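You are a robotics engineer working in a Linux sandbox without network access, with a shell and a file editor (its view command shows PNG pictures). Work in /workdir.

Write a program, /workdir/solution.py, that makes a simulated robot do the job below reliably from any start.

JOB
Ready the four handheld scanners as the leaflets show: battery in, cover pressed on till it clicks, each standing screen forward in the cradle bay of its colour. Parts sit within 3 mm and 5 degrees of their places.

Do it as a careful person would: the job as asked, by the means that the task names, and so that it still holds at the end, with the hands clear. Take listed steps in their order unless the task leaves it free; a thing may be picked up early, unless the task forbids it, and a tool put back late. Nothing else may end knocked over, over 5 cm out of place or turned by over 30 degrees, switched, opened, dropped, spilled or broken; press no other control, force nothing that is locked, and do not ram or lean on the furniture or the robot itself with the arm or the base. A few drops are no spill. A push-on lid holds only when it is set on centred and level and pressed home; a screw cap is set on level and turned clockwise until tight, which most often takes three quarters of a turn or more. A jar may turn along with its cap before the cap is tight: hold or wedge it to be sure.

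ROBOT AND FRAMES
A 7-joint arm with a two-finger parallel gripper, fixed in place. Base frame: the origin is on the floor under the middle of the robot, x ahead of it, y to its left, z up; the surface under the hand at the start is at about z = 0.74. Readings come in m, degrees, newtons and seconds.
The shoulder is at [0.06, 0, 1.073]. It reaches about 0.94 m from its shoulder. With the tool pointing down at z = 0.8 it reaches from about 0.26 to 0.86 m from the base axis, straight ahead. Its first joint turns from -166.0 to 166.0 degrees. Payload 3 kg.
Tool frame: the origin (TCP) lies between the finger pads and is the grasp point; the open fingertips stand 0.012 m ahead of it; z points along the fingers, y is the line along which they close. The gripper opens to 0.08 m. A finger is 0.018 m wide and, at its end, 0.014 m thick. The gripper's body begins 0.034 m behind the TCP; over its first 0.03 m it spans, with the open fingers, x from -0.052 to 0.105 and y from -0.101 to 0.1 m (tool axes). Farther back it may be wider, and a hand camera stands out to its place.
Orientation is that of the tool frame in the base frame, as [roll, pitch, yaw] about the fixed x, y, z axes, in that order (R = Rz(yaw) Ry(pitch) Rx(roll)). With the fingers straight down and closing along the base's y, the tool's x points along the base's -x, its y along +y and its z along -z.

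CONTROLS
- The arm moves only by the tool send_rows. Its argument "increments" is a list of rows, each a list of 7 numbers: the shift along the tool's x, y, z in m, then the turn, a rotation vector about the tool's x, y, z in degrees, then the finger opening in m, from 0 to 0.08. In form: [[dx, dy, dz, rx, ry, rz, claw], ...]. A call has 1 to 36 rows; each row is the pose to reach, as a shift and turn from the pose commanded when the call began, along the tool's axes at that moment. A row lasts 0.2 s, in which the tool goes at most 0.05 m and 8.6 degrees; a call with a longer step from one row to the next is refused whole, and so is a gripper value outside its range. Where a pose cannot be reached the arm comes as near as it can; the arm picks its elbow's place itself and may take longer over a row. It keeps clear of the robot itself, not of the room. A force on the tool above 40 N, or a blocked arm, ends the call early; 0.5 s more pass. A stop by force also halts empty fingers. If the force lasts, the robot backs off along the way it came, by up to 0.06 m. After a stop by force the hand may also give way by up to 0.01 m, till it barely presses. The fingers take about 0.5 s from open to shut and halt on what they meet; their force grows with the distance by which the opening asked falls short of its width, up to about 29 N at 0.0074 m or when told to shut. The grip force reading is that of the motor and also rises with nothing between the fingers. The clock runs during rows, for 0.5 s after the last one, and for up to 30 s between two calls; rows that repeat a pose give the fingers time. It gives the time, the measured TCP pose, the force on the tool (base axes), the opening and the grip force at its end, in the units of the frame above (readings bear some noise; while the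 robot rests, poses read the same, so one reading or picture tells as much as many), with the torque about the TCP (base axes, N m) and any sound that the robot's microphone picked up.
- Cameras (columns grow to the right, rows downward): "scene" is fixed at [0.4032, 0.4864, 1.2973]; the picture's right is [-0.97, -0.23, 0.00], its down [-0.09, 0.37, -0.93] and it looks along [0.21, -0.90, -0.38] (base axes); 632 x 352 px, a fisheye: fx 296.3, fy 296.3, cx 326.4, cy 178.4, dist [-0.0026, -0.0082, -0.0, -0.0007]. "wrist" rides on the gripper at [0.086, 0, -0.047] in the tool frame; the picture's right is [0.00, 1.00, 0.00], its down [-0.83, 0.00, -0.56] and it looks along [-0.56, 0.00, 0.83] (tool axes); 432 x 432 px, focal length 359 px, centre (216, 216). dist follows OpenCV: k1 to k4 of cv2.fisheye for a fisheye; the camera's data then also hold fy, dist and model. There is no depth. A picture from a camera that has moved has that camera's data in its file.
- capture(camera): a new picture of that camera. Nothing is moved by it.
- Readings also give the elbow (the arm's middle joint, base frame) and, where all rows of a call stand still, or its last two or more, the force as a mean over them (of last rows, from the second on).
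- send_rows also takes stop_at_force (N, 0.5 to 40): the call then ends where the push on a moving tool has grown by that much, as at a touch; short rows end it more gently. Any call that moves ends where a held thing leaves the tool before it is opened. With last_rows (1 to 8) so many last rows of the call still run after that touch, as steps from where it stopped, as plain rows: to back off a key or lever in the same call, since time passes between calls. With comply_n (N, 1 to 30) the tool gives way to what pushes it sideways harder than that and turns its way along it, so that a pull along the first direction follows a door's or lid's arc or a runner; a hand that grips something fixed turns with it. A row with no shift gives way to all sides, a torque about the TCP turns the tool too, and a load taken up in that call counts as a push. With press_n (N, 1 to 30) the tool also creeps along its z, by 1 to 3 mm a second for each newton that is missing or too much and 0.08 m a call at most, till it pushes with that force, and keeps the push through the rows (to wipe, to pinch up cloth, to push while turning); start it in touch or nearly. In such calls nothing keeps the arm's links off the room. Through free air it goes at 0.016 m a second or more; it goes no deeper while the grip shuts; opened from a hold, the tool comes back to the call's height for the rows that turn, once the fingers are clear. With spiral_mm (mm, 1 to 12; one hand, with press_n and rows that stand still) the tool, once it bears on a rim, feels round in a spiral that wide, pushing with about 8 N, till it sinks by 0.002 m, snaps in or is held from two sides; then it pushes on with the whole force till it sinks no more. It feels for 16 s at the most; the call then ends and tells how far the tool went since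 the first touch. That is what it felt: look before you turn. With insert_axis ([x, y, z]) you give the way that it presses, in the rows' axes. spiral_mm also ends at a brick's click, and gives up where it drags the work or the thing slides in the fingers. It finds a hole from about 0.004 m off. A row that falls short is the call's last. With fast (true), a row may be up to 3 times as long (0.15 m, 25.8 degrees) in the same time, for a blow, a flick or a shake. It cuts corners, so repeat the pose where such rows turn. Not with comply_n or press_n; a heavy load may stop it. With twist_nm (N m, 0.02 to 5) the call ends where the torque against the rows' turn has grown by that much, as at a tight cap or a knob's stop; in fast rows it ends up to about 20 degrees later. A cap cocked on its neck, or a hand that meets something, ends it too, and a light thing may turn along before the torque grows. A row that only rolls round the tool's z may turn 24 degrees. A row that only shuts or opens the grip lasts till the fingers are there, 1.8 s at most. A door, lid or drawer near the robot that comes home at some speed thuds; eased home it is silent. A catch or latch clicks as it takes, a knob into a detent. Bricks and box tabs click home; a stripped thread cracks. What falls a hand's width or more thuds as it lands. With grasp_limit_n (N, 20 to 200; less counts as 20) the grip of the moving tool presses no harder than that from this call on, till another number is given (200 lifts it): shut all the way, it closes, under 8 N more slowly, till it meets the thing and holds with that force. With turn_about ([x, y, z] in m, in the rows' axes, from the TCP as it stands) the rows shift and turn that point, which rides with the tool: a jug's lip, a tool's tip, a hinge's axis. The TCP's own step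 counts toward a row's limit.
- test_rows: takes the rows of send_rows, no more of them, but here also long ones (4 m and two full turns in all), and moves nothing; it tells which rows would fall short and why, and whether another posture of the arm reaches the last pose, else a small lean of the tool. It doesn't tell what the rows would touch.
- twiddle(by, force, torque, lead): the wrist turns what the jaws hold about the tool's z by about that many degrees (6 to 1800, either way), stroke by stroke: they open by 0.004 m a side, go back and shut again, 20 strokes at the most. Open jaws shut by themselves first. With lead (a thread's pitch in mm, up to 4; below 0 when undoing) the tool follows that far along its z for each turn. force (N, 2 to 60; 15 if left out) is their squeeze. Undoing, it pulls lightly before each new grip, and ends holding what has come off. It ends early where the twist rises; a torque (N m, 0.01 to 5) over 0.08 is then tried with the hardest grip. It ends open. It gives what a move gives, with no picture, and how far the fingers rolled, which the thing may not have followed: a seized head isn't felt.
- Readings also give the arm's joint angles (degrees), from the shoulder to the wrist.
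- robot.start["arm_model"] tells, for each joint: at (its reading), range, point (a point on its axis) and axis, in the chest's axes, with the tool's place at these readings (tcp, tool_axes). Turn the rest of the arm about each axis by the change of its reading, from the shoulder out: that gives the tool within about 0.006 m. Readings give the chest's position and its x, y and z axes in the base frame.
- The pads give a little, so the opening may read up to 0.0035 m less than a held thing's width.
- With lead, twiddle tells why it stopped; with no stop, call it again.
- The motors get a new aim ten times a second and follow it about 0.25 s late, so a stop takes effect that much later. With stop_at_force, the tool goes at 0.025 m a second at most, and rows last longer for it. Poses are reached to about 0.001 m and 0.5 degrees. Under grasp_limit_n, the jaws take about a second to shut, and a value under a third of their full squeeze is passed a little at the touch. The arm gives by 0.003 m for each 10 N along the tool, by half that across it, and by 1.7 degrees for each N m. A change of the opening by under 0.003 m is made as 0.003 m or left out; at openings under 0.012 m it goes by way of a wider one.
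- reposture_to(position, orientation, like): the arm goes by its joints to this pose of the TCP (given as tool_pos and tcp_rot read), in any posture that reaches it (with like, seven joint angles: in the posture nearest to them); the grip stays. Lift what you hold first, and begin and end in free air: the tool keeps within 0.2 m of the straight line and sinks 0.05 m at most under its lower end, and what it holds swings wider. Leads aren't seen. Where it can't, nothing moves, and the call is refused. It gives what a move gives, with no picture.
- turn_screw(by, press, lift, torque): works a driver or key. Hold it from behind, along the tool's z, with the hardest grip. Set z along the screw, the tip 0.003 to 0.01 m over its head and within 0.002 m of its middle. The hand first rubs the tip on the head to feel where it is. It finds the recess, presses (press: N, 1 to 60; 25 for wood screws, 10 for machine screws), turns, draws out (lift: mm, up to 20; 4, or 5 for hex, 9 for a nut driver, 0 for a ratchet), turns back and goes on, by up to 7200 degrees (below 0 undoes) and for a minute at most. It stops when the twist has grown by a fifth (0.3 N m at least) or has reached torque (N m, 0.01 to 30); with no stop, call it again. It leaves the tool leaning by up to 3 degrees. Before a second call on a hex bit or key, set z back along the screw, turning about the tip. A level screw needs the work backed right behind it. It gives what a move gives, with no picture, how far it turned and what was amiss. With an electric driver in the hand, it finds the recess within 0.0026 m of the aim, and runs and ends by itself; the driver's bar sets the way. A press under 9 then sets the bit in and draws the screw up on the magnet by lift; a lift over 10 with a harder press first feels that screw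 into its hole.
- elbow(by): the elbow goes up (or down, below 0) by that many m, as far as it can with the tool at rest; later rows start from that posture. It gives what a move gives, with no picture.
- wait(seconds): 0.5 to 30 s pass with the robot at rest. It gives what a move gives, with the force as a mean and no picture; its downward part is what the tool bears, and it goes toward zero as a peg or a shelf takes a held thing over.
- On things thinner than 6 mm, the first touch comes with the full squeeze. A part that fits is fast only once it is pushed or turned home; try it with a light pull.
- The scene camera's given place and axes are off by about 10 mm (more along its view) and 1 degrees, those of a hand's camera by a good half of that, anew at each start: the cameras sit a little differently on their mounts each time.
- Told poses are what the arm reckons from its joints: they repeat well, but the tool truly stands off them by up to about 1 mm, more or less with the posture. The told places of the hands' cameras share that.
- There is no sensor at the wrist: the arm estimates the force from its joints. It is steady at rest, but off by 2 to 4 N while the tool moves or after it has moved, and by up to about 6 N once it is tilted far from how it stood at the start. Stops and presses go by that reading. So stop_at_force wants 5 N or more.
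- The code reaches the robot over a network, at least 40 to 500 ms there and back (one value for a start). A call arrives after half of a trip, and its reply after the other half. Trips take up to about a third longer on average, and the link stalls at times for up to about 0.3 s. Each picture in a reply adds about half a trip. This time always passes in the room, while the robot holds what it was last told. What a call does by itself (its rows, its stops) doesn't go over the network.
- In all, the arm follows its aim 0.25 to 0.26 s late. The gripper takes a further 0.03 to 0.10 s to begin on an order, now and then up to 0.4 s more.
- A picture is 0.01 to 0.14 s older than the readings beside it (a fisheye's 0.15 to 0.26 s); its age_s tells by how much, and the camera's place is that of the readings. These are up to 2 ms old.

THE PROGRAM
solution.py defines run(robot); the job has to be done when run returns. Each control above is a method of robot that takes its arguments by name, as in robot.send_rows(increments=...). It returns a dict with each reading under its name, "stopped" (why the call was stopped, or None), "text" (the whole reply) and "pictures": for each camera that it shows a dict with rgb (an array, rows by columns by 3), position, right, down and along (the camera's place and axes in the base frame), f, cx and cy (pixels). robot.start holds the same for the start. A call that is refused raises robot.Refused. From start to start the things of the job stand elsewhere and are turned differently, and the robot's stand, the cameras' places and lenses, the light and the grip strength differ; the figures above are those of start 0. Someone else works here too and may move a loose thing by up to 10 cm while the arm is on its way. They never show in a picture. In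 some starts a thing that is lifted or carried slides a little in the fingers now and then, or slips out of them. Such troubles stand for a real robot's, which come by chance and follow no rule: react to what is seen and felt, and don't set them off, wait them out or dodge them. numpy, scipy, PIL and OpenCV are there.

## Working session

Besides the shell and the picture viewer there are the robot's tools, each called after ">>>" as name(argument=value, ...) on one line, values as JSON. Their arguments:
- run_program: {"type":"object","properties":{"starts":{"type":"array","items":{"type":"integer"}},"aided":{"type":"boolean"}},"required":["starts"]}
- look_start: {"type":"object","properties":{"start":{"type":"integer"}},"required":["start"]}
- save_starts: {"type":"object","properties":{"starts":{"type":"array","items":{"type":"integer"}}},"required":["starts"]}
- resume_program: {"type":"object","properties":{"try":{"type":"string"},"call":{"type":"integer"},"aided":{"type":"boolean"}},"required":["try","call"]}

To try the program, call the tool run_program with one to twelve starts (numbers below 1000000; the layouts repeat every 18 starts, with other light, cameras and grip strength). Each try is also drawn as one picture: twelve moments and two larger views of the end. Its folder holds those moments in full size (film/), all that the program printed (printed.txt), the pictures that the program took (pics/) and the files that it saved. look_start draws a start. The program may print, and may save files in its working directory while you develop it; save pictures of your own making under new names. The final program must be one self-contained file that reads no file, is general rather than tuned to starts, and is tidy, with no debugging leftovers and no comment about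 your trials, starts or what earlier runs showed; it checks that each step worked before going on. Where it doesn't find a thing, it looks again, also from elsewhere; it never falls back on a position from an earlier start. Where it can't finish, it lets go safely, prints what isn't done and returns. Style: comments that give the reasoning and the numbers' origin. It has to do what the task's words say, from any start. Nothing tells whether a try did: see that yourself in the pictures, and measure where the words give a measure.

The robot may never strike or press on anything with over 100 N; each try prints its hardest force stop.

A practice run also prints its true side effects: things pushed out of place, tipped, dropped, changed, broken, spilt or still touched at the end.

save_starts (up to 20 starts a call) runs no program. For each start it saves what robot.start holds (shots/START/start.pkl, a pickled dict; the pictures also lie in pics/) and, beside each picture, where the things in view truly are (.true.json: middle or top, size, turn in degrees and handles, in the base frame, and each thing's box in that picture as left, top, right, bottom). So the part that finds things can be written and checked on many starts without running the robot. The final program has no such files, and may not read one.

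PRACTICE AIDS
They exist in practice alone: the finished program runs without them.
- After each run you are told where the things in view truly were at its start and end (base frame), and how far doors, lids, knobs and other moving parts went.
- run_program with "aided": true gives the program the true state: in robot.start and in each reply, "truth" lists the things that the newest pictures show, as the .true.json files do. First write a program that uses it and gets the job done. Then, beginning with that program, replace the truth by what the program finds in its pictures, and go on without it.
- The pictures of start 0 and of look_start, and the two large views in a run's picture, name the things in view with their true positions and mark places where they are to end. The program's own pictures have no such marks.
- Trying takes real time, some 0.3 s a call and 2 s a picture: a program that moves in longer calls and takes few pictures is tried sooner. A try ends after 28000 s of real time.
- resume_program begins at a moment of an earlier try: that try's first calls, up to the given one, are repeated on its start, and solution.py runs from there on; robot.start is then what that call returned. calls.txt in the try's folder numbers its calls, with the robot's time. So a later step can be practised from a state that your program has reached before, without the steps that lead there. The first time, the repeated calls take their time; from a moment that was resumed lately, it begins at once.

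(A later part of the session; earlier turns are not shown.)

```bash
cd /workdir && sed -n 530,1020p solution.py
```

```text
                 for place, half in thing.boxes(pose))
    return frame((table - lowest) * Z) @ pose


def tilt(pose):
    """How far the most nearly upright axis is from upright."""
    return np.degrees(np.arccos(min(np.abs(pose[2, :3]).max(), 1)))


def level(pose):
    """The pose with its most nearly upright axis set quite upright."""
    axis = np.abs(pose[2, :3]).argmax()
    pivot = np.cross(pose[:3, axis] * np.sign(pose[2, axis]), Z)
    turn = pivot / (np.linalg.norm(pivot) + 1e-12) * tilt(pose)
    return nudge(pose, np.r_[0, 0, 0, turn], np.eye(3))


def settled(thing, pose, table):
    """The pose set flat on the table if it is nearly so. If not, the thing rests on something."""
    flat = resting(thing, level(pose), table)
    return flat if tilt(pose) < 8 and gap(flat, pose) < 0.006 else pose


def spot(view, model, boxes):
    """Things like the model that lie on the table, as (merit, pose).

    Nothing is sought behind the boxes, which are those of things already accounted for.
    """
    camera = view.camera
    # A scanner's widest patch of colour is its tail; the small parts look alike end for end.
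    scanner = model.kind == "scanner"
    flat = resting(model, frame(0.05 * X * scanner), camera.table)
    found, taken = [], list(boxes)
    for x, y in blobs(view, model.colour):
        if hidden(view.eye, np.array([[x, y, camera.table + 0.01]]), taken)[0]:
            continue
        guesses = [frame((x, y, 0), yaw * Z) @ flat
                   for yaw in (range(0, 360, 8) if scanner else range(0, 180, 12))]
        pose, match = search(view, model, guesses, table_shifts(3), camera.lying, taken)
        if match and match.quality > GOOD and match.seen > 0.65 and table_round(match) > 0.3:
            found.append((match.quality * match.seen, resting(model, pose, camera.table)))
            taken += model.boxes(pose)
    return found


def upturned(view, part):
    """Whether a close view shows the underside of a part that lies flat."""
    axes = [np.arange(-half, half, 0.0005) for half in part.half[:2]]
    points = carry(level(part.pose), grid(*axes, [0])) + part.half[2] * Z
    face = np.log(view.read("rgb", view.project(points)) + 3).reshape(len(axes[0]), -1, 3)
    if part.kind == "battery":
        # The white print on top has 0.7 to 1.1 more log(red / blue); the underside is plain.
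        redness = (face[..., 0] - face[..., 2])[10:-10, 10:-10]
        return np.percentile(redness, 95) - np.median(redness) < 0.35
    # A cover's rim is about 1 brighter than the hollow 3 mm farther in; on top it is 0.25 at most.
    sides = [np.rot90(face.mean(2), k)[14:-14] for k in range(4)]
    return np.mean([np.median(side[:, 3] - side[:, 9]) for side in sides]) > 0.45


def spot_cradle(view, cradle, boxes):
    """The best fit of the row of labels, taking each patch of paint for each of the bays."""
    table = view.camera.table
    patches = [(x, y, table) for colour in COLOURS[:3] for x, y in blobs(view, colour)
               if not hidden(view.eye, np.array([[x, y, table + 0.01]]), boxes)[0]]
    # The cradle faces the robot, give or take 40 degrees. Seen aslant, a bay's two labels make
    # one patch 28 mm in front of it.
    guesses = [frame(patch, (bearing(patch) + turn) * Z) @ frame((0.028, -y, 0))
               for patch, y, turn in product(patches[:4], BAYS_Y, range(-40, 41, 2))]
    return search(view, cradle, guesses, table_shifts(3), view.camera.lying, boxes, keep=5)


def bay_colours(view, cradle):
    """For each colour, the y of the bay whose labels have it."""
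    labels = grid([0], BAYS_Y, [0])[:, None] + np.concatenate(
        [label + grid([0], np.linspace(-0.018, 0.018, 5), [0])
         for label in (FLAT_LABEL, UPRIGHT_LABEL)])
    pixels = view.project(carry(cradle.pose, labels))
    shares = np.array([view.read(colour, pixels).mean(1) for colour in COLOURS])
    return {COLOURS[row]: BAYS_Y[column]
            for row, column in zip(*linear_sum_assignment(shares, maximize=True))}


def calibrate(camera, thing, matches, boxes):
    """Find the camera's error, and the table's height, from matches of one thing from all round.

    Only the right error makes all views agree on where the thing lies. Tells whether they do.
    """
    start, values = thing.pose, np.zeros(12)
    leeway = (0.02, 0.02, 0.002, 0, 0, 10) + (0.007,) * 3 + (0.7,) * 3

    def misfit(trial):
        pose, error = nudge(start, trial[:6], np.eye(3)), frame(trial[6:9], trial[9:])
        return np.concatenate([match.misfit(pose, error) for match in matches])

    for scale in (10, 3, 1, 0.6, 0.5):
        weight = np.concatenate([match.weight for match in matches])
        values = least_misfit(misfit, weight, leeway, values, scale)
        pose, camera.error = nudge(start, values[:6], np.eye(3)), frame(values[6:9], values[9:])
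        if scale <= 1:
            matches = [Match(match.view, thing, pose, 3, boxes) for match in matches]
    if min(match.quality for match in matches) < GOOD:
        camera.error = np.eye(4)
        return False
    camera.table += values[2]
    camera.doubt = 0.001
    return True


# ------------------------------------------------------------------------------------- the arm
# An aim is (x, y, z, yaw, pitch). The fingers always close along a level line. Yaw is the hand's
# heading, with the camera at its rear; a pitch above zero swings the fingertips forward.

SHOULDER = np.array([0.06, 0, 1.073])
SWING = 102           # to either side; farther round, the arm would meet the robot's own body
WIDE = 0.08
FINGERTIP = 0.012
STEEP, IN_PLANE = 45, 10   # a hand that leans steeply keeps this near to the arm's own plane
GIVE = 0.00047        # m for each N pressed, as measured by how far the hand sinks on opening


class Setback(Exception):
    """A step did not work out; the job recovers and tries again."""


def tool_pose(aim):
    return frame(aim[:3], aim[3] * Z) @ frame(turn=(180 - aim[4]) * Y)


def aim_of(tool):
    yaw = bearing(tool[:3, 1]) - 90
    forward, _, up = frame(turn=-yaw * Z)[:3, :3] @ tool[:3, 2]
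    return np.array([*tool[:3, 3], yaw, bearing((-up, forward))])


def aim_for(pose, in_hand):
    """The aim that brings a thing, held like this, to this pose."""
    aim = aim_of(pose @ inv(in_hand))
    aim[:3] = pose[:3, 3] - tool_pose(aim)[:3, :3] @ in_hand[:3, 3]
    return aim


def raised(aim, height):
    return aim + [0, 0, height, 0, 0]


def backed(aim, distance):
    return aim - [*(distance * tool_pose(aim)[:3, 2]), 0, 0]


def apart(aim, other):
    """How far two aims are apart; a degree counts as 1 mm, its effect at 57 mm."""
    turn = np.hypot(wrap(aim[3] - other[3]), aim[4] - other[4])
    return max(np.linalg.norm(aim[:3] - other[:3]), turn / 1000)


def viewpoint(point, yaw, pitch, distance):
    """The aim that has the point in the middle of the picture at this distance."""
    focus = np.array([0.086, 0, -0.047]) + distance * np.array([-0.563, 0, 0.826])
    return np.array([*(point - tool_pose([0, 0, 0, yaw, pitch])[:3, :3] @ focus), yaw, pitch])


def polar(aim):
    """(radius, azimuth, z, wrist turn, pitch) about the first joint.

    The last joint allows wrist turns from -119 to 209, so they are counted round their middle.
    """
    out = aim[:2] - SHOULDER[:2]
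    return np.array([np.hypot(*out), bearing(out), aim[2], wrap(aim[3] - bearing(out), -135),
                     aim[4]])


def from_polar(radius, azimuth, z, turn=0, pitch=0):
    x, y, _ = SHOULDER + frame(turn=azimuth * Z)[:3, 0] * radius
    return np.array([x, y, z, azimuth + turn, pitch])


def reachable(aim, spare=0.0):
    """Whether the arm gets there with its elbow up. The lengths are those of its arm model."""
    radius, azimuth, z, turn, pitch = polar(aim)
    fingers = tool_pose([0, 0, 0, turn, pitch])[:3, 2]
    # The last joint lies 0.207 m behind the TCP and 0.088 m beside the wrist's middle, which
    # gets 0.719 m from the shoulder with the arm stretched; 0.712 keeps the elbow bent.
    joint = np.array([radius, 0, z - SHOULDER[2]]) - 0.207 * fingers
    beside = joint - (joint @ fingers) * fingers
    wrist = joint - 0.088 * beside / np.linalg.norm(beside)
    stretch = np.linalg.norm(wrist)
    if stretch > 0.712 - spare or abs(azimuth) > SWING or not -107 < turn < 197:
        return False
    # With the wrist or the fingers 0.2 m from the first joint, the arm meets the robot's body.
    if min(np.hypot(*wrist[:2]), radius) < 0.215:
        return False
    if abs(pitch) > STEEP and abs(turn) > IN_PLANE:
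        return False
    # The upper arm spans 0.327 m and the forearm 0.393 m, 12 degrees off its own axis. The wrist
    # bends upward by 32 degrees at the most.
    corner = np.arccos(min((stretch ** 2 + 0.393 ** 2 - 0.327 ** 2) / (2 * 0.393 * stretch), 1))
    forearm = bearing(wrist[::2]) - np.degrees(corner) - 12
    return bearing(fingers[::2]) - forearm < 28 or fingers[0] < 0


def between(start, end, step, turn):
    """Aims from start to end in steps, swinging round the base so as to keep clear of it."""
    a, b = polar(start), polar(end)
    radial, swing, rise, wrist, pitch = b - a
    shift = np.linalg.norm([radial, np.radians(swing) * max(a[0], b[0]), rise])
    count = int(max(shift / step, np.hypot(swing + wrist, pitch) / turn)) + 1
    return [from_polar(*(a + (b - a) * k / count)) for k in range(1, count + 1)]


# The gripper's body with the camera, as the data sheet spans it plus 3 mm, and the wrist behind.
BODY = np.concatenate([shell((0.082, 0.104, 0.0345), 0.018) + (0.026, 0, -0.0655),
                       shell((0.06, 0.06, 0.1), 0.05) + (0, 0, -0.2)])


def hand_points(opening):
    """Points all over the hand (tool axes). A finger thickens from 14 mm at its tip."""
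    x, side, outer, z = grid((-0.009, 0, 0.009), (-1, 1), (0, 0.5, 1),
                             np.linspace(-0.034, FINGERTIP, 9)).T
    thickness = np.interp(z, (-0.034, -0.011, FINGERTIP), (0.027, 0.017, 0.014))
    return np.concatenate([BODY, np.c_[x, side * (opening / 2 + outer * thickness), z]])


class Arm:
    def __init__(self, robot):
        self.robot = robot
        self.claw = WIDE
        self.note(robot.start)
        self.commanded = self.tool        # rows count from here, and no reading tells it

    def note(self, reply):
        self.reply = reply
        self.tool = frame(reply["tool_pos"])
        self.tool[:3, :3] = Rotation.from_euler("xyz", reply["tcp_rot"], degrees=True).as_matrix()
        self.aim = aim_of(self.tool)
        self.opening = reply["opening"]

    def send(self, aims, **how):
        """Run through the aims, a row each. Gives the reason if the arm was stopped."""
        # 24 rows of 7 degrees stay under half a turn, so their rotation vectors are unambiguous.
        for first in range(0, len(aims), 24):
            poses = [tool_pose(aim) for aim in aims[first:first + 24]]
            rows = [[*twist_of(inv(self.commanded) @ pose), self.claw] for pose in poses]
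            try:
                self.note(self.robot.send_rows(increments=np.array(rows).tolist(), **how))
            except self.robot.Refused as refusal:
                self.commanded = self.tool
                return str(refusal)
            error = twist_of(inv(poses[-1]) @ self.tool)
            if self.reply["stopped"] or "press_n" in how:
                error[2] += GIVE * how.get("press_n", 0)
            elif how:
                error *= 0        # a touch too light to stop the arm may hold it back
            elif np.abs(error / [0.001, 0.001, 0.001, 0.5, 0.5, 0.5]).max() < 1.5:
                error *= 0.3      # within the arm's own scatter: only a lasting error adds up
            self.commanded = poses[-1] @ frame(error[:3], error[3:])
            if self.reply["stopped"]:
                return self.reply["stopped"]
        return None

    def follow(self, aims, step=0.035, turn=7, **how):
        """Go by way of these aims, pausing for a row at each so as not to cut the corner."""
        path = []
        for start, end in zip([self.aim, *aims], aims):
            path += between(start, end, step, turn) + [end]
        return self.send(path, **how)

    def miss(self, aim):
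        return apart(aim, self.aim)

    def grip(self, claw):
        self.claw = float(np.clip(claw, 0, WIDE))
        self.send([self.aim] * 2)

    def lift_elbow(self, slack=20):
        """The elbow drifts sideways over many moves, which uses up the last joint's range.

        With the hand leaning the wrist may be straight, and then this would wind it up instead.
        """
        if abs(self.reply["joint angles"][2]) > slack and abs(self.aim[4]) < 10:
            with suppress(self.robot.Refused):
                self.note(self.robot.elbow(by=0.3))

    def unwind(self, height):
        """Rise, draw in, and there take the plain elbow-up posture, whatever the joints were at."""
        _, azimuth, _, turn, pitch = polar(self.aim)
        azimuth, turn = np.clip(azimuth, -80, 80), np.clip(turn, -90, 180)
        home = from_polar(0.42, azimuth, height, turn)
        self.follow([raised(self.aim, 0.06), from_polar(0.42, azimuth, height, turn, pitch)])
        turned = Rotation.from_matrix(tool_pose(home)[:3, :3]).as_euler("xyz", degrees=True)
        with suppress(self.robot.Refused):
            self.note(self.robot.reposture_to(position=home[:3].tolist(),
                                              orientation=turned.tolist(),
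                                              like=[azimuth, -19, 0, 146, 0, 53, -turn]))
            self.commanded = self.tool


# ----------------------------------------------------------------------------------- the bench

LEAFLET_LEAN = 0.5                # they lean back by 28 degrees: tan 28 = 0.53
ROW_Y = np.arange(-0.8, 0.8, 0.01)


class Bench:
    """What lies where, as far as the pictures have told."""

    def __init__(self):
        self.camera = Camera()
        self.scanners = [Thing("scanner", colour) for colour in COLOURS]
        self.parts = []           # loose batteries and covers
        self.cradle = Thing("cradle")
        self.bays = {}
        self.feet = None          # for each of ROW_Y, the x at which leaflets or the edge begin
        self.traces = []          # (name, place) of the things that went missing
        self.inland = None        # top-down map of the distance from the table's edge

    def things(self, but=()):
        return [thing for thing in [self.cradle, *self.scanners, *self.parts]
                if not (thing.lost or thing.held or thing in but)]

    def boxes(self, but=(), grow=0.0):
        return [box for thing in self.things(but) for box in thing.boxes(grow=grow)]

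    def loose(self, kind):
        return [part for part in self.things() if part.kind == kind]

    def missing(self):
        """The things that the job still needs and whose places are not known."""
        names = [thing.name for thing in [self.cradle, *self.scanners] if thing.lost]
        for kind in SEAT:
            needed = sum(kind not in scanner.fitted for scanner in self.scanners)
            at_hand = sum(part.kind == kind and not part.lost for part in self.parts)
            names += [kind] * (needed - at_hand)
        return names

    def berth(self, scanner):
        """Where a scanner is to stand: head up, its back to the cradle's rear."""
        pose = frame((0, self.bays[scanner.colour], BAY_FLOOR + scanner.half[0]))
        pose[:3, :3] = np.transpose([Z, -Y, X])
        return self.cradle.pose @ pose

    def lose(self, thing):
        thing.lost = True
        self.traces.append((thing.name, thing.pose[:3, 3]))
        self.parts = [part for part in self.parts if not part.lost]

    def forget(self, which=lambda thing: True):
        """Drop what is known of the loose things, or of some of them."""
        for thing in self.things([self.cradle]):
            if not thing.docked and which(thing):
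                self.lose(thing)

    def contradicted(self, thing, views, least_seen):
        """Whether the thing should show in a view and does not. If it does, its pose is renewed."""
        doubted = False
        leeway = self.camera.lying if tilt(thing.pose) < 1 else PROPPED
        for view in views:
            boxes = self.boxes([thing]) + list(view.held)
            points = carry(thing.pose, thing.silhouette(thing.pose, view.eye)["at"])
            if view.shows(points, boxes).mean() > least_seen:
                pose, match = refine(view, thing, thing.pose, leeway, boxes)
                if match.quality > (FAIR if gap(pose, thing.pose) < 0.003 else GOOD):
                    thing.pose = settled(thing, pose, self.camera.table)
                    return False
                doubted = True
        return doubted

    def in_berth(self, scanner, view):
        """Whether the view shows the scanner in its bay, its middle within the 3 mm allowed."""
        berth = self.berth(scanner)
        pose, match = refine(view, scanner, berth, PROPPED,
                             self.boxes([scanner], -0.001) + list(view.held))
        # One picture tells a distance only by the thing's size, and so to about 1.5 %. A lean
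        # shows better, and 2.3 degrees of it put the middle, 75 mm up, 3 mm off.
        within = max(0.003, 0.015 * np.linalg.norm(berth[:3, 3] - view.eye))
        scanner.docked = (match.quality > FAIR and gap(pose, berth) < within
                          and angle(pose[:3, 0], Z) < 2.3)
        if scanner.docked:
            scanner.pose, scanner.lost = berth, False
        return scanner.docked

    def find_scanners(self, views):
        for scanner in self.scanners:
            if scanner.lost:
                found = [find for view in views
                         for find in spot(view, scanner, self.boxes() + list(view.held))
                         if self.on_table(find[1][:3, 3])]
                if found:
                    scanner.pose, scanner.lost = max(found, key=lambda find: find[0])[1], False

    def find_cradle(self, views):
        boxes = self.boxes([self.cradle])
        fits = [spot_cradle(view, self.cradle, boxes) for view in views]
        fits = [(pose, match) for pose, match in fits if match and match.quality > 0.55]
        if fits:
            pose, match = max(fits, key=lambda fit: fit[1].quality * fit[1].seen)
            self.cradle.pose = resting(self.cradle, pose, self.camera.table)
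            self.cradle.lost = False
            self.bays = bay_colours(match.view, self.cradle)

    def find_parts(self, views):
        for kind in SEAT:
            boxes = self.boxes(grow=self.camera.doubt)
            found = [find for view in views
                     for find in spot(view, Thing(kind), boxes + list(view.held))]
            for _, pose in sorted(found, key=lambda find: -find[0]):
                middle = pose[None, :3, 3]
                if self.on_table(middle[0]) and all(box_distance(middle, box)[0] > 0.012
                                                    for box in self.boxes()):
                    self.parts.append(Thing(kind, pose=pose))

    def find_fallen(self, point, views):
        """Find what is missing near the point, however it lies."""
        self.forget(lambda thing: self.contradicted(thing, views, 0.75))
        for scanner in self.scanners:
            if scanner.lost and not any(self.in_berth(scanner, view) for view in views):
                merit, pose = Hunt(self, scanner, views).best(point)
                if merit > FAIR:
                    scanner.pose, scanner.lost = pose, False
        for kind in SEAT:
            if kind in self.missing():
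                merit, pose = Hunt(self, Thing(kind), views).best(point)
                if merit > 0.6:           # a plain box fits by chance with up to 0.55
                    # Its outline does not tell which face is up; a close look will.
                    pose = pose @ frame(turn=180 * X * (pose[2, 2] < 0))
                    self.parts.append(Thing(kind, pose=pose))

    def absorb(self, views, target=None):
        """Bring everything up to date with these views. A part of the target is enough to judge."""
        self.forget(lambda thing: self.contradicted(thing, views, 0.4 if thing is target else 0.75))
        self.find_scanners(views)
        self.find_parts(views)
        # With the hand leaning, a cover's hollow glints and is no darker than its rim.
        if target in self.parts and abs(target.pose[2, 2] * views[-1].tool[2, 2]) > 0.99:
            if upturned(views[-1], target) != (target.pose[2, 2] < 0):
                target.pose = target.pose @ frame(turn=180 * X)

    def chart(self, views):
        """Map the table's extent, and from it the foot of the leaflets behind the cradle."""
        free = np.zeros((len(PLAN_AXIS),) * 2, np.uint8)
        boxes = self.boxes(grow=0.008)
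        for view in views:
            cells, _ = view.from_above
            points = np.c_[PLAN_AXIS[cells], np.full(len(cells), self.camera.table)]
            # What the things hide counts as table, but no farther than 50 mm behind the bays.
            masked = hidden(view.eye, points, boxes)
            masked &= carry(inv(self.cradle.pose), points)[:, 0] < 0.05
            bare = view.read("table", view.project(points)) > 0.6
            free[tuple(cells[masked | bare].T)] = 1
        free = cv2.morphologyEx(free, cv2.MORPH_OPEN, np.ones((3, 3)))
        # Parts not yet found leave holes of up to 90 mm, which are no edges.
        free = cv2.morphologyEx(free, cv2.MORPH_CLOSE, cv2.getStructuringElement(
            cv2.MORPH_ELLIPSE, (round(0.09 / CELL) | 1,) * 2))
        free[[0, -1]] = free[:, [0, -1]] = 0
        self.inland = cv2.distanceTransform(free, cv2.DIST_L2, 3) * CELL
        depths = np.arange(-0.12, 0.2, CELL)
        rows = self.depth_inland(carry(self.cradle.pose, grid(depths, ROW_Y, [0])))
        blocked = rows.reshape(len(depths), -1) == 0
        blocked[-1] = True
        self.feet = minimum_filter1d(depths[blocked.argmax(0)], 7)

    def depth_inland(self, points):
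        return self.inland[cells_of(points)]

    def on_table(self, point):
        """Not past the edge or the leaflets' feet: those carry pictures of the things sought."""
        return self.inland is None or self.depth_inland(point) > 0.02

    def before_leaflets(self, points):
        """How far each point is in front of the leaflets, less 8 mm for the map's coarseness."""
        if self.feet is None:
            return np.ones(len(points))
        x, y, z = carry(inv(self.cradle.pose), points).T
        # More than 0.6 m to either side, the map ends at the table's edge.
        return np.where(np.abs(y) < 0.6,
                        np.interp(y, ROW_Y, self.feet) + LEAFLET_LEAN * z - x - 0.008, 1)

    def clearance(self, points, boxes):
        """The least distance of the points from the boxes and from the leaflets."""
        room = [0.05 if points[:, 2].min() > self.camera.table else -1,
                self.before_leaflets(points).min()]
        low, high = points.min(0), points.max(0)
        for box in boxes:
            middle = box[0][:3, 3]
            if np.linalg.norm(middle - np.clip(middle, low, high)) < np.linalg.norm(box[1]) + 0.05:
                room.append(box_distance(points, box).min())
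        return min(room)


# ------------------------------------------------------------------------------- fallen things

STRIDE = 3            # every third pixel is about 3 mm on the table, in the views used here
```

```bash
cd /workdir && sed -n 1020,1420p solution.py
```

```text
STRIDE = 3            # every third pixel is about 3 mm on the table, in the views used here


def tile_normals(half, spacing):
    """For each point of a box's shell, the normal of its tile, as long as the tile is large."""
    side = np.trunc(1.001 * shell(half, spacing) / half)
    size = 2 * half / (2 * half // spacing + 1) * (1 - np.abs(side) / 2)
    return side * size.prod(1, keepdims=True) / size


def likeness(view, colour, pixels):
    """How well each pixel passes for the colour, from 0 to 1."""
    value, light = np.clip(view.read(colour, pixels), 0, 1), view.read("light", pixels)
    if colour == "black":         # it is under half as bright as the table; shaded white is not
        return value * ramp(light, -0.4, -0.9)
    if colour == "white":         # in deep shade it looks just like the table in shade
        return np.clip(1.5 * value, view.read("table", pixels) * ramp(light, -0.2, -0.5), 1)
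    return value


class Hunt:
    """The search for a dropped thing, which may lie any way up and on top of others.

    A pose scores by how much better its colours explain the views than the known things do.
    """

    def __init__(self, bench, model, views):
        self.bench, self.model, self.views = bench, model, views
        self.floor = np.full_like(bench.inland, bench.camera.table)
        tops = skin(bench.boxes(grow=-0.002), 0.003)
        np.maximum.at(self.floor, cells_of(tops), tops[:, 2])
        boxes, spacing = model.boxes(np.eye(4)), model.half[0] / 4
        self.points = skin(boxes, spacing)
        self.normals = np.concatenate([tile_normals(half, spacing) for _, half in boxes])
        self.colours, self.paint = np.unique(model.paint(self.points), return_inverse=True)
        self.sheets = [self.compare(view) for view in views]

    def compare(self, view):
        """For each pixel: the gain from taking it for each colour, and how far off it is known."""
        bench = self.bench
        rows, columns = (range(0, size, STRIDE) for size in view.rgb.shape[:2])
        pixels = grid(rows, columns)[:, ::-1]
        ends = view.on_plane(pixels, bench.camera.table)
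        bare = (bench.depth_inland(ends) > 0.008) & (bench.before_leaflets(ends) > 0)
        colours = np.where(bare, "table", "any").astype("U6")
        for thing in bench.things():
            share = first_hit(view.eye, ends, thing.boxes())
            hit = share < 1
            ends[hit] = view.eye + share[hit, None] * (ends[hit] - view.eye)
            colours[hit] = thing.paint(carry(inv(thing.pose), ends[hit]))
        known = sum(likeness(view, colour, pixels) * (colours == colour) for colour in set(colours))
        gains = [(likeness(view, colour, pixels) - known) * (colours != "any")
                 for colour in self.colours]
        depth = np.linalg.norm(ends - view.eye, axis=1) * view.shows(ends)
        # A border of zero depth hides whatever falls outside the picture.
        return np.pad(np.reshape([*gains, depth], (-1, len(rows), len(columns))),
                      ((0, 0), (1, 1), (1, 1)))

    def gains(self, points, paint):
        """For each view, the gain from these points having these colours; none where hidden."""
        for view, sheet in zip(self.views, self.sheets):
            cells = np.round(view.project(points) / STRIDE + 1).astype(int)
            column, row = np.moveaxis(np.clip(cells, 0, np.array(sheet.shape[:0:-1]) - 1), -1, 0)
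            shows = np.linalg.norm(points - view.eye, axis=-1) < sheet[-1, row, column] + 0.004
            yield shows * sheet[paint, row, column]

    def score(self, turns, places):
        """Score these poses, after raising or lowering each till it rests on what is below."""
        points = (turns @ self.points.T).transpose(0, 2, 1) + places[:, None]
        rise = (self.floor[cells_of(points)] - points[..., 2]).max(1)
        places[:, 2] += rise
        total = 0
        for view, gain in zip(self.views, self.gains(points + rise[:, None, None] * Z, self.paint)):
            sight = np.einsum("nji,nj->ni", turns, view.eye - places)
            facing = np.maximum(sight @ self.normals.T, 0) / np.linalg.norm(sight, axis=1)[:, None]
            total = total + (facing * gain).sum(1)
        return total

    def guesses(self, point):
        """The best poses near the point: random ones, of which the best few are varied in turn."""
        random = np.random.default_rng(len(self.bench.traces))
        # A thing skids up to 0.15 m from where it falls. It can only be where all views have it.
        spots = point + random.uniform((-0.2, -0.2, 0), (0.2, 0.2, 0.1), (100000, 3))
        spots = spots[self.bench.on_table(spots)]
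        support = sum(gain.max(0) for gain in self.gains(spots, np.c_[:len(self.colours)]))
        spots = spots[np.argsort(-support)[:2000]]
        places = spots + random.normal(0, self.model.half[0] / 4, spots.shape)
        # Half of them start level, as that is how most things land.
        level_turns = Rotation.create_group("O")[random.integers(24, size=len(spots))]
        spin = random.normal(size=spots.shape) * 180
        spin[::2, :2] = 0
        turns = Rotation.from_rotvec(spin, degrees=True) * level_turns
        for spread in np.geomspace(1, 0.1, 12):
            matrices = turns.as_matrix()
            order = np.argsort(-self.score(matrices, places))
            # Only one of each rough place and attitude goes on, or all would end up alike.
            upward = matrices[:, 2] if self.model.kind == "scanner" else np.abs(matrices[:, 2])
            niches = np.round(np.c_[places[:, :2] / 0.05, 0.8 * upward])[order]
            best = order[np.sort(np.unique(niches, axis=0, return_index=True)[1])[:20]]
            poses = [frame(places[k], turns[k].as_rotvec(degrees=True)) for k in best]
            parents = np.repeat(best, 60)
            steps = random.normal(size=(len(parents), 6)) * random.random((len(parents), 1))
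            steps[::60] = 0
            places = places[parents] + steps[:, :3] * spread * 0.018
            turns = Rotation.from_rotvec(steps[:, 3:] * spread * 30, degrees=True) * turns[parents]
        return poses

    def fit(self, start):
        """Pull the outline onto the edges of all views at once. Gives (merit, pose)."""
        twist, axes, boxes = np.zeros(6), np.eye(3), self.bench.boxes(grow=-0.001)
        for reach in (7, 7, 4, 2.5, 2.5):
            pose = nudge(start, twist, axes)
            matches = [Match(view, self.model, pose, reach, boxes) for view in self.views]
            twist = least_misfit(
                lambda t: np.concatenate([m.misfit(nudge(start, t, axes)) for m in matches]),
                np.concatenate([m.weight for m in matches]), ANYHOW, twist, reach / 4)
        # A fit that shows in less than one and a half views is marked down.
        merit = sum(m.quality * m.seen for m in matches) / max(sum(m.seen for m in matches), 1.5)
        return merit, settled(self.model, pose, self.bench.camera.table)

    def best(self, point):
        """The best fit near the point, as (merit, pose)."""
        bench, kind, guesses = self.bench, self.model.kind, self.guesses(point)
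        # It may have fallen into its bay or a well, and the map of the floor has no such hollows.
        if kind == "scanner":
            guesses.append(bench.berth(self.model))
        else:
            guesses += [scanner.pose @ SEAT[kind] for scanner in bench.scanners
                        if not scanner.lost and kind not in scanner.fitted]
        fits = sorted((self.fit(pose) for pose in guesses), key=lambda fit: -fit[0])
        # Many edges still fit where a thing is shifted along itself, turned over or end for end.
        changes = (frame(0.01 * X), frame(-0.01 * X), frame(turn=180 * X),
                   frame(2 * GLASS_X * X, 180 * Z))
        fits += [self.fit(pose @ change) for (_, pose), change in product(fits[:3], changes)]
        return max(fits, key=lambda fit: fit[0])


# ------------------------------------------------------------------------------------ planning

LOOK_BACK = 0.08      # from this far back along the fingers, the grasp point is mid-picture
HOVER = 0.042         # above its berth, a scanner's tail is 12 mm above the bay's mouth
CRUISE = 0.058        # whatever is carried clears the cradle's 46 mm
# Fingertips above a thing's underside. On a battery they must end above the well's rim (8 mm).
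TIP_HEIGHT = {"battery": 0.0095, "cover": 0.0025, "scanner": 0.0015}
PIVOT_X = 0.052       # a scanner is held here to swing down; its head then clears the palm by 10 mm
HANG_SHORT = 27       # the pads' friction stops that swing about this far short of upright
LEAN_SPARE = 5        # the hand can dock it leaning more than need be, but not less

# Skew is by how much the fingers stand askew to the thing. Roll is by how much the hand's pitch is
# to change before the thing is set down again.
Grip = namedtuple("Grip", "aim opening width in_hand skew roll", defaults=[0, 0])
# The grip that a hanging scanner is brought back to when it is laid down on its screen.
LAID = Grip(np.zeros(5), WIDE, 2 * HALF["scanner"][1], frame((-PIVOT_X, 0, 0.005), 180 * X))


def grips(thing, pose, axes=(1,), slides=(0,), pitches=(0,), skews=(0,), lifts=(0,)):
    """Ways to take a thing, as (awkwardness, Grip).

    The fingers close along one of its axes, slid along the other level one by a share of its
    length. They may lean to reach farther, stand askew to get past a neighbour, and hold it
    higher up.
    """
    up = np.abs(pose[2, :3]).argmax()
    for axis, side in product(axes, (-1, 1)):
        width, slope = 2 * thing.half[axis], abs(pose[2, axis])
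        if slope > 0.5 or width > 0.07:
            continue
        yaw, other = bearing(side * pose[:3, axis]) - 90, 3 - axis - up
        along = pose[:3, other] * np.clip(thing.half[other] - 0.012, 0, PIVOT_X)
        # The tips end as far below its top as when it lies flat, and reach its lower side too.
        tips = thing.half[up] - 2 * thing.half[2] + TIP_HEIGHT[thing.kind] - slope * width / 2
        # If it leans, the part of it between the tips and its top is off to one side.
        middle = pose[:3, 3] + (pose[:3, up] / pose[2, up] - Z) * (tips + thing.half[up]) / 2
        for slide, pitch, lift in product(slides, pitches, lifts):
            lean = np.radians(abs(pitch))
            high = tips + lift + FINGERTIP * np.cos(lean) + 0.009 * np.sin(lean)
            aim = np.array([*(middle + slide * along + high * Z), yaw, pitch])
            in_hand = inv(tool_pose(aim)) @ pose
            for skew, play in product(skews, (0.007, 0.0025)):
                opening = width / np.cos(np.radians(skew)) + 0.0003 * abs(skew) + 2 * play
                cost = (abs(pitch) / 15 + abs(skew) / 6 + abs(slide) + (axis != 1) / 2 + lift * 100
                        + slope * 8)
                yield cost, Grip(aim + [0, 0, 0, skew, 0], min(opening, WIDE), width, in_hand, skew)


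def landing(grip):
    """The pose of a gripped thing, level and the way up that it is to be set down."""
    return level(tool_pose(grip.aim + [0, 0, 0, 0, grip.roll]) @ grip.in_hand)


def hanging(pitch):
    """A scanner's pose in the hand, if it is upright when the hand has this pitch.

    It swings about the pads' edge and not their middle, which shifts it by about 10 mm each way.
    """
    pose = frame((0.01, 0, PIVOT_X + 0.009))
    pose[:3, :3] = np.transpose([-Z, -Y, -X])
    return frame(turn=pitch * Y) @ pose


def hangs(in_hand):
    """Whether a scanner, held like this, is about upright with its screen to the camera."""
    return in_hand[0, 2] < -0.7


class Planner:
    """Chooses grips, places and routes that the arm reaches without touching anything else."""

    def __init__(self, bench, arm):
        self.bench, self.arm = bench, arm
        self.missed = []          # aims that the arm fell short of

    def in_reach(self, aim):
        """Falling short once may be down to the arm's posture; twice, the model is wrong."""
        return reachable(aim) and sum(apart(aim, other) < 0.015 for other in self.missed) < 2

    def room(self, aims, opening, boxes, load=None):
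        """The least clearance of the hand and its load (points) at these aims; -1 out of reach."""
        if not all(map(self.in_reach, aims)):
            return -1
        points = hand_points(opening)
        points = points if load is None else np.concatenate([points, load])
        return min(self.bench.clearance(carry(tool_pose(aim), points), boxes) for aim in aims)

    def effort(self, aim):
        """Small costs for the way there, and for a wrist far from the middle of its range."""
        turn = polar(aim)[3]
        return (np.linalg.norm(aim[:2] - self.arm.aim[:2]) + abs(turn - 30) / 400
                + abs(turn - polar(self.arm.aim)[3]) / 300)

    def best_grip(self, options, boxes, least_room=0.0, then=lambda grip: []):
        """The least awkward grip, preferring 6 mm of room; then(grip) lists the aims to follow."""
        best, best_cost = None, np.inf
        options = [(cost + self.effort(grip.aim), grip) for cost, grip in options]
        for cost, grip in sorted(options, key=lambda option: option[0]):
            if cost >= best_cost:
                break
            room = self.room([grip.aim], grip.opening, boxes)
            if room >= least_room:
                way = [backed(grip.aim, back) for back in (0.02, 0.045, LOOK_BACK)] + then(grip)
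                room = min(room, self.room(way, grip.opening, boxes))
            cost += max(0.006 - room, 0) / 0.002
            if room >= least_room and cost < best_cost:
                best, best_cost = grip, cost
        return best

    def plain_grip(self, part, pose=None):
        """Straight down across the middle of a part: the only grip that is used for fitting it."""
        pose = part.pose if pose is None else pose
        if angle(pose[:3, 2], Z) > 3:
            return None
        return self.best_grip(grips(part, pose), self.bench.boxes([part]) + part.boxes(pose), 0.001)

    def roll_grip(self, thing, pose):
        """For a thing that lies the wrong way up: a grip for giving it a quarter turn.

        The hand takes it by its near end, leaning forward, and sets it down leaning 90 degrees
        farther back. That stands it on its far end, or lays a standing part on its underside.
        """
        scanner = thing.kind == "scanner"
        if pose[2, 2] > 0.5 or tilt(pose) > 8 or scanner and pose[2, 0] > 0.5:
            return None
        axis = 1 if abs(pose[2, 1]) < 0.5 else 2 if scanner else 0
        slides = (-1, 1) if abs(pose[2, 2]) > 0.5 or scanner else (0,)
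        options = []
        for _, grip in grips(thing, pose, [axis], slides, (20, 25, 30, 40)):
            grip = grip._replace(roll=-90)
            after = landing(grip)
            righted = after[2, 0] > 0.5 if scanner else after[2, 2] > -0.5
            radius, _, _, turn, pitch = polar(grip.aim)
            # Any nearer than 0.51 m, leaning forward would fold the elbow to its stop.
            if righted and abs(turn) < IN_PLANE and 0.51 < radius < polar(aim_of(pose))[0] + 0.005:
                options.append((-pitch / 15, grip))       # the less it ends leaning, the better
        return self.best_grip(options, self.bench.boxes())

    def any_grip(self, thing):
        """Any grip that will do for moving a thing to a better place, or turning it over."""
        grip = self.roll_grip(thing, thing.pose)
        if grip:      # without room to set it down, the turn has to wait till the table is emptier
            return grip if self.clear_patch(thing, grip, None) is not None else None
        lifts = {"battery": (-0.006, 0), "cover": (0,), "scanner": (-0.003, 0.003, 0.009)}
        options = grips(thing, thing.pose, (0, 1, 2), (0, -0.5, 0.5, -0.95, 0.95),
                        (0, -10, 10, -18, 18, -26, -33, -40), (0, -10, 10, -20, 20),
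                        lifts[thing.kind])
        # A standing scanner can be laid down only if it is held as it hangs after the swing.
        if thing.kind == "scanner" and thing.pose[2, 0] > 0.7:
            options = [(cost + 3 * (not hangs(grip.in_hand)), grip) for cost, grip in options]
        return self.best_grip(options, self.bench.boxes())

    def seat_aim(self, scanner, kind, in_hand):
        """The aim that seats a part, held like this, on the scanner, either end forward."""
        pose, boxes = scanner.pose, self.bench.boxes([scanner])
        if angle(pose[:3, 2], Z) > 3:
            return None
        aims = [aim_for(pose @ SEAT[kind] @ frame(turn=turn * Z), in_hand) for turn in (0, 180)]
        aims = [aim for aim in aims if reachable(aim, 0.004) and self.room(
            [aim, raised(aim, LOOK_BACK)], 2 * HALF[kind][1] + 0.012, boxes) > 0.002]
        return min(aims, key=self.effort, default=None)

    def dock_pitch(self, scanner):
        """The lean of the hand that reaches over this scanner's bay, with some to spare."""
        berth = self.bench.berth(scanner)
        above = [*carry(berth, np.array([0.06, 0, 0.01])), bearing(berth[:3, 2])]
        return LEAN_SPARE + next((pitch for pitch in range(25)
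                                  if all(reachable(raised(np.array(above + [pitch]), up), 0.004)
                                         for up in (0, HOVER))), 25)

    def dock_aim(self, scanner, in_hand):
        """The aim that stands a scanner, held like this, in its bay."""
        aim = aim_for(self.bench.berth(scanner), in_hand)
        way = [aim, raised(aim, HOVER)]
        fits = self.room(way, 2 * scanner.half[1] + 0.012, self.bench.boxes()) > 0
        return aim if fits and all(reachable(aim, 0.002) for aim in way) else None

    def swing(self, scanner, grip, up_to=60):
        """The aims that raise a scanner by its head to this slope, its tail staying where it is.

        The hand leans as it rises, so that the scanner ends at the angle that its bay calls for.
        """
        tail = grip.in_hand[:3, 0] * -1
        way = tool_pose(grip.aim)[:3, :3] @ tail
        # With the camera at the head end the fingertips swing forward, else backward.
        lean = self.dock_pitch(scanner) - np.sign(tail[0]) * HANG_SHORT
        aims = []
        for slope in range(12, up_to + 1, 12):
            arm = np.interp(slope, (0, 60), (PIVOT_X, hanging(0)[2, 3])) + scanner.half[0]
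            shift = arm * ((1 - np.cos(np.radians(slope))) * way + np.sin(np.radians(slope)) * Z)
            aims.append(grip.aim + [*shift, 0, lean * min(slope / 60, 1)])
        return aims + [raised(aims[-1], 0.012)]

    def head_grip(self, scanner, pose=None, others=()):
        """A grip near the head from which the scanner swings down with its screen to the camera."""
        pose = scanner.pose if pose is None else pose
        options = [(cost, grip) for cost, grip in grips(scanner, pose, slides=(-1, 1))
                   if inv(grip.in_hand)[0, 3] > 0 and grip.in_hand[1, 1] < 0
                   and abs(pose[2, 2]) > 0.99]
        boxes = self.bench.boxes([scanner]) + list(others)
        return self.best_grip(options, boxes, 0.003, lambda grip: self.swing(scanner, grip))

    def resting_aim(self, pose, in_hand):
        """The aim that brings the held thing down to this pose, or the fingertips to the table."""
        aim = aim_for(pose, in_hand)
        tips = carry(tool_pose(aim), hand_points(WIDE))[:, 2].min()
        return raised(aim, max(self.bench.camera.table + 0.002 - tips, 0))

    def clear_patch(self, thing, grip, suits):
        """The aim for setting the held thing down near the robot, well clear of the rest."""
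        boxes, opening = self.bench.boxes([thing]), grip.width + 0.012
        flat = resting(thing, landing(grip), self.bench.camera.table)
        flat[:2, 3] = 0
        start = self.resting_aim(flat, grip.in_hand)
        options = []
        for radius, azimuth, turn in product(np.arange(0.38, 0.65, 0.04), range(-90, 135, 4),
                                             range(0, 360, 45)):
            x, y = from_polar(radius, azimuth, 0)[:2]
            if self.bench.depth_inland(np.array([x, y])) > thing.half[0] + 0.04:
                move = frame((x, y, 0), (azimuth + turn - start[3]) * Z)
                aim = np.r_[carry(move, start[:3]), azimuth + turn, start[4]]
                options.append((self.effort(aim) + 2 * abs(radius - 0.52), move @ flat, aim))
        options.sort(key=lambda option: option[0])
        outside = shell(thing.half, 0.015)
        outside = outside[carry(flat, outside)[:, 2] > self.bench.camera.table + 0.005]
        for wanted, margin in ((suits, 0.03), (suits, 0.012), (None, 0.02), (None, 0.006)):
            for _, pose, aim in options:
                way = [aim, raised(aim, CRUISE), backed(aim, LOOK_BACK)]
                if (reachable(aim) and self.bench.clearance(carry(pose, outside), boxes) > margin
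                        and self.room(way, opening, boxes) > 0.004
                        and (not wanted or wanted(pose) or self.roll_grip(thing, pose))):
                    return aim
        return None

    def route(self, goal, load):
        """Aims that lead to the goal: up, across and down, drawn in or higher where needed."""
        here, boxes = self.arm.aim, self.bench.boxes()
        opening = max(self.arm.opening, self.arm.claw)
        points = hand_points(opening) if load is None else np.r_[hand_points(opening), load]
        depth = max(aim[2] - carry(tool_pose(aim), points)[:, 2].min() for aim in (here, goal))
        for extra, radius in product((0, 0.04, 0.12, 0.16), (1, 0.64, 0.54, 0.44)):
            top = self.bench.camera.table + CRUISE + depth + extra
            first, last = (raised(aim, max(top - aim[2], 0)) for aim in (here, goal))
            inner = [from_polar(radius, *polar(aim)[1:]) for aim in (first, last)
                     if polar(aim)[0] > radius]
            way = [first, *inner, last]
            if abs(first[4]) > STEEP > abs(last[4]):      # upright first, then turn the wrist
                way[1:-1] = [np.r_[aim[:4], 0] for aim in way[:-1]]
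            between_them = [aim for a, b in zip(way, way[1:]) for aim in between(a, b, 0.025, 10)]
            if self.room(between_them[:-1] or [last], opening, boxes, load) > 0.004:
                way = [here, *way, goal]
                return [b for a, b in zip(way, way[1:-1]) if np.abs(a - b).max() > 0.001] + [goal]
        return None


# ------------------------------------------------------------------------------------- the job

# Rings of survey views, as (radius, height above the table, pitch): the whole table, then its
# near part from steeply above, then its far part from closer by.
RINGS = ((0.41, 0.30, 0), (0.37, 0.28, -22), (0.55, 0.22, -5))
# Calibration views of one scanner, as (wrist turn, pitch, distance).
ROUND_VIEWS = ((-80, -10, 0.2), (-20, 18, 0.22), (0, -28, 0.19), (60, 0, 0.17), (100, -25, 0.24),
               (160, 0, 0.2))
TOUCH = 7             # N; the arm's force reading wanders by up to 4 N on the move
```

```bash
cd /workdir && sed -n 1420,1740p solution.py
```

```text
TOUCH = 7             # N; the arm's force reading wanders by up to 4 N on the move
PINCH = (5.3, 10)     # N; with less a scanner slides as it swings, with more it may not swing
TRIES = 8             # at each step of each scanner


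class Job:
    def __init__(self, robot):
        self.arm, self.bench = Arm(robot), Bench()
        self.plan = Planner(self.bench, self.arm)
        self.camera = self.bench.camera
        self.held = self.grip = self.in_hand = None
        self.azimuths = []        # those in which there is table
        self.charted = []         # the views from which the table is mapped
        self.searches = Counter()     # since each loss

    # ---- moving

    def load(self):
        """Points on the held thing, in tool axes."""
        return skin(self.held.boxes(self.in_hand), 0.02) if self.held else None

    def check_hold(self):
        # The pads give, so the opening reads up to 3.5 mm less than the width that is held.
        if self.held and (self.arm.opening < self.grip.width - 0.005
                          or self.arm.reply["finger_force"] < 2):
            thing, self.held = self.held, None
            thing.pose, thing.held = self.arm.tool @ self.in_hand, False
            self.bench.lose(thing)
            raise Setback(f"the {thing.name} slipped out of the fingers")

    def move(self, aims, **how):
        """A move through free air: any stop is a setback."""
        stopped = self.arm.follow(aims, **how)
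        self.check_hold()
        if stopped:
            raise Setback(stopped)

    def settle(self, aim, within=0.0009):
        """Go on to the aim if the hand is off it by more than the arm's own scatter."""
        for _ in range(2):
            if self.arm.miss(aim) > within:
                self.move([aim])
        if self.arm.miss(aim) > max(within, 0.004):
            self.plan.missed.append(aim)
            self.arm.unwind(self.camera.table + 0.28)
            raise Setback("the arm does not get to its aim")

    def travel(self, goal, within=0.003):
        self.arm.lift_elbow()
        way = self.plan.route(goal, self.load())
        if way is None:
            raise Setback("there is no clear way for the hand")
        self.move(way)
        self.settle(goal, within)

    def lower(self, aim, force=TOUCH, step=0.005):
        """Go to the aim, or till a touch. Gives by how much the hand ends above the aim."""
        for again in (False, True):       # a false touch does not come again in the same place
            if again:
                self.move([raised(self.arm.aim, 0.002)])
            stopped = self.arm.follow([aim], step=step, stop_at_force=force)
            self.check_hold()
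            if not stopped or self.arm.aim[2] - aim[2] < 0.006:
                break
        return self.arm.aim[2] - aim[2]

    def let_go(self, play=0.006):
        """Open just enough, and draw back along the fingers."""
        thing, self.held = self.held, None
        thing.pose, thing.held = self.arm.tool @ self.in_hand, False
        self.arm.grip(self.grip.width + 2 * play)
        self.move([backed(self.arm.aim, LOOK_BACK)])

    # ---- looking

    def look(self):
        picture = self.arm.robot.capture(camera="wrist")["pictures"]["wrist"]
        held = self.held.boxes(self.arm.tool @ self.in_hand, 0.002) if self.held else []
        return View(picture, self.arm.tool, self.arm.opening, self.camera, held)

    def view_from(self, aim):
        self.travel(aim, 0.01)
        return self.look()

    def sweep(self):
        """The first ring of views, both ways from where the hand is till the table ends."""
        radius, height, pitch = RINGS[0]
        start = 20 * np.clip(round(polar(self.arm.aim)[1] / 20), -4, 4)
        first = self.arm.robot.start["pictures"]["wrist"]["rgb"]
        self.camera.white, views = table_colour([first]), {}
        for way in (20, -20) if start > 20 else (-20, 20):
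            for azimuth in np.arange(start + way * bool(views), np.sign(way) * SWING, way):
                aim = from_polar(radius, azimuth, self.camera.table + height, 0, pitch)
                view = self.view_from(aim)
                share = view.layer("table").mean()
                if share > 0.3 or azimuth == start:
                    views[azimuth] = view
                if share < 0.4 and azimuth != start:
                    break
        self.azimuths = sorted(views)
        return list(views.values())

    def ring(self, radius, height, pitch):
        azimuths = self.azimuths
        if polar(self.arm.aim)[1] > np.mean(azimuths):
            azimuths = azimuths[::-1]
        aims = [from_polar(radius, azimuth, self.camera.table + height, 0, pitch)
                for azimuth in azimuths]
        return [self.view_from(aim) for aim in aims
                if self.plan.room([aim], WIDE, self.bench.boxes()) > 0.01]

    def look_at(self, point, distance, pitches=(-12, 5, -28), turns=(0, 40, -40, 90, 180)):
        """A view with the point in its middle, by the first wrist turn and pitch that will do."""
        azimuth = polar(np.r_[point, 0, 0])[1]
        for turn, pitch in product(turns, pitches):
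            aim = viewpoint(point, azimuth + turn, pitch, distance)
            if self.plan.room([aim], WIDE, self.bench.boxes(), self.load()) > 0.01:
                return self.view_from(aim)
        raise Setback("there is no place to look from")

    def get_bearings(self):
        """Find the scanners and the cradle, calibrate the camera, then find everything anew."""
        bench, views = self.bench, self.sweep()
        bench.forget()
        for ring in (None, *RINGS[1:]):
            views += self.ring(*ring) if ring else []
            bench.find_scanners(views)
            bench.find_cradle(views)
            if not bench.cradle.lost:
                break
        else:
            raise Setback("the cradle is not to be seen")
        bench.chart(views)
        self.calibrate()
        # Only a view of the whole row rules out a fit that is one bay off.
        views.append(self.look_at(carry(bench.cradle.pose, np.array([-0.03, 0, 0.02])), 0.4))
        bench.forget()
        bench.find_scanners(views)
        bench.find_cradle(views[-1:])
        bench.chart(views)
        bench.find_parts(views)
        bench.chart(views)
        self.charted = views

    def calibrate(self):
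        """The camera sits some 5 mm off its told place, and the well has under 1 mm of play."""
        bench = self.bench
        for scanner in sorted((scanner for scanner in bench.scanners if not scanner.lost),
                              key=lambda s: abs(polar(aim_of(s.pose))[0] - 0.5)):
            top = scanner.pose[:3, 3] + scanner.half[2] * Z
            azimuth, others, matches = polar(aim_of(scanner.pose))[1], bench.boxes([scanner]), []
            for turn, pitch, distance in ROUND_VIEWS:
                aim = viewpoint(top, azimuth + turn, pitch, distance)
                if self.plan.room([aim], WIDE, bench.boxes()) > 0.015:
                    _, match = search(self.view_from(aim), scanner, [scanner.pose], table_shifts(6),
                                      ANYHOW, others)
                    if match and match.quality > GOOD:
                        matches.append(match)
            if len(matches) >= 4 and calibrate(self.camera, scanner, matches, others):
                return
        raise Setback("the camera could not be calibrated")

    def inspect(self, place):
        """Look from four sides at where something went missing."""
        point, views = np.r_[place[:2], self.camera.table], []
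        self.rise(0.24)           # a scanner may have landed upright, and 0.15 m tall
        for turn in (-75, 0, 75, 170):
            with suppress(Setback):
                views.append(self.look_at(point + 0.02 * Z, 0.36, (-8, 5, -25), [turn]))
        if views:
            self.bench.find_fallen(point, views)
            self.bench.absorb(views)

    def seek(self):
        """Look for whatever is missing: first where things were last, then all over the table."""
        bench = self.bench
        # What three searches have not turned up is no longer on the table.
        if not self.charted or not bench.missing() or self.searches[len(bench.traces)] == 3:
            return
        self.searches[len(bench.traces)] += 1
        for name, place in bench.traces[:-4:-1]:
            if name in bench.missing():
                self.inspect(place)
        for ring in (RINGS[1], RINGS[0], RINGS[2]):
            if bench.missing():
                views = self.ring(*ring)
                self.charted += views
                bench.chart(self.charted)
                bench.absorb(views)

    # ---- taking and setting down

    def reach_for(self, thing, choose):
        """Bring the open fingers round a thing, after a last look: it may have been moved."""
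        self.set_down()
        for looks in range(5):
            grip = choose()
            if grip is None:
                raise Setback(f"there is no way to take the {thing.name}")
            above = backed(grip.aim, LOOK_BACK)
            if looks and self.arm.miss(above) < 0.015:
                break
            self.arm.claw = WIDE
            if grip.roll:     # the wrist will pass through straight, so the elbow must be in plane
                self.travel(np.r_[raised(above, 0.03)[:4], 0], 0.01)
                self.arm.lift_elbow(3)
            self.travel(above, 0.01)
            self.bench.absorb([self.look()], thing)
            if thing.lost:
                raise Setback(f"the {thing.name} is no longer where it was")
        else:
            raise Setback(f"the {thing.name} does not keep still")
        self.arm.claw = grip.opening
        self.move([above])
        if self.lower(grip.aim) > 0.003:
            raise Setback(f"the fingers met something beside the {thing.name}")
        self.settle(grip.aim, 0.0015)
        return grip

    def close_on(self, thing, grip, claw=0.0):
        self.arm.grip(claw)
        # A thing that is taken askew may stay so; the 18 mm pads then read 0.5 mm more a degree.
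        if not -0.0035 < self.arm.opening - grip.width < 0.0035 + 0.0005 * abs(grip.skew):
            self.arm.grip(grip.opening)
            self.bench.lose(thing)
            raise Setback(f"the fingers did not get the {thing.name}")
        self.held, self.grip, self.in_hand = thing, grip, grip.in_hand
        thing.held = True

    def take(self, thing, choose):
        self.close_on(thing, self.reach_for(thing, choose))
        self.move([raised(self.arm.aim, CRUISE)], step=0.02)

    def set_down(self, suits=None):
        """Put whatever is held on a clear patch of table, one that suits if there is any."""
        thing, plan, way = self.held, self.plan, None
        if thing is None:
            return
        # A hanging scanner is laid on its screen: the swing is undone, the table turning it back.
        lay = thing.kind == "scanner" and hangs(self.in_hand)
        grip = LAID if lay else self.grip
        suits = suits or lay and (lambda pose: plan.head_grip(thing, pose))
        for _ in range(4):
            aim = plan.clear_patch(thing, grip, suits)
            if aim is None and grip.roll:     # the leaning hand needs more room than there is
                grip = grip._replace(roll=0)
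                aim = plan.clear_patch(thing, grip, suits)
            if aim is None:
                raise Setback(f"there is no room to set the {thing.name} down")
            looked = way is not None
            way = plan.swing(thing, grip._replace(aim=aim), 84) if lay else [raised(aim, CRUISE)]
            if looked and self.arm.miss(way[-1]) < 0.015:
                break
            self.travel(way[-1])
            self.bench.absorb([self.look()])
        if lay:
            self.move(way[::-1], step=0.01, turn=4)
        # Slowly, for the table is hard and a stop takes a quarter of a second.
        self.lower(raised(aim, -0.002), 15 if lay else TOUCH, 0.002)
        self.in_hand = grip.in_hand
        self.let_go()
        # It may have skidded by a centimetre, which is too far for the outline to be pulled.
        view, put = self.look(), resting(thing, level(thing.pose), self.camera.table)
        pose, match = search(view, thing, [put], table_shifts(3), self.camera.lying,
                             self.bench.boxes([thing]))
        thing.pose = pose if match and match.quality > GOOD else put
        self.bench.absorb([view], thing)

    def shift(self, thing, suits):
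        """Move a thing that is too far, hemmed in or the wrong way up till it lies better."""
        for _ in range(5):        # two quarter turns, a move before each, and one to spare
            self.take(thing, lambda: self.plan.any_grip(thing))
            self.set_down(suits)
            if thing.lost:
                raise Setback(f"the {thing.name} is not where it was put")
            if suits(thing.pose) or angle(thing.pose[:3, 2], Z) < 3:
                return
        raise Setback(f"the {thing.name} cannot be turned over")

    # ---- battery and cover

    def measure_part(self, view):
        """Measure how the held part sits in the fingers: it may have slid.

        Too little of it shows to tell a tilt. If it is too dark to make out, it is taken not to
        have moved; the height at which it touches down will tell otherwise.
        """
        part, tool = self.held, view.tool
        pose, match = refine(view, part, tool @ self.in_hand, SLID, (), tool[:3, :3])
        # Its weight only draws it outward, so a fit that has it farther in has caught a wrong edge.
        if match.share() > 0.4 and (inv(tool) @ pose - self.grip.in_hand)[2, 3] > -0.002:
            self.in_hand = inv(tool) @ pose
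        view.held = part.boxes(tool @ self.in_hand, 0.002)

    def holds_squarely(self, kind):
        """Whether the hand has such a part, in a hold that lets it be seated."""
        if self.held is None or self.held.kind != kind or self.grip.width != 2 * HALF[kind][1]:
            return False
        x, _, z = carry(inv(self.in_hand), FINGERTIP * Z)
        tips = z + HALF[kind][2] - TIP_HEIGHT[kind]      # how much higher than they should be
        return angle(self.in_hand[:3, 2], -Z) < 4 and abs(x) < 0.01 and -0.003 < tips < 0.005

    def fetch(self, kind):
        """Take a loose part by the plain grip, moving it within reach first if need be."""
        plan = self.plan
        self.set_down()
        for last in (False, True):
            parts = sorted(self.bench.loose(kind), key=lambda part: polar(aim_of(part.pose))[0])
            part = next(filter(plan.plain_grip, parts), None)
            if part:
                return self.take(part, partial(plan.plain_grip, part))
            part = None if last else next(filter(plan.any_grip, parts), None)
            if not part:
                raise Setback(f"no {kind} can be reached")
            self.shift(part, partial(plan.plain_grip, part))

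    def measure_scanner(self, view, scanner, boxes):
        """Measure a scanner from close by. Its height is left free, as the arm's is 1 mm off."""
        pose, match = refine(view, scanner, scanner.pose, self.camera.lying,
                             self.bench.boxes([scanner]) + boxes)
        # From very close the hand may hide all but the lengthwise edges.
```

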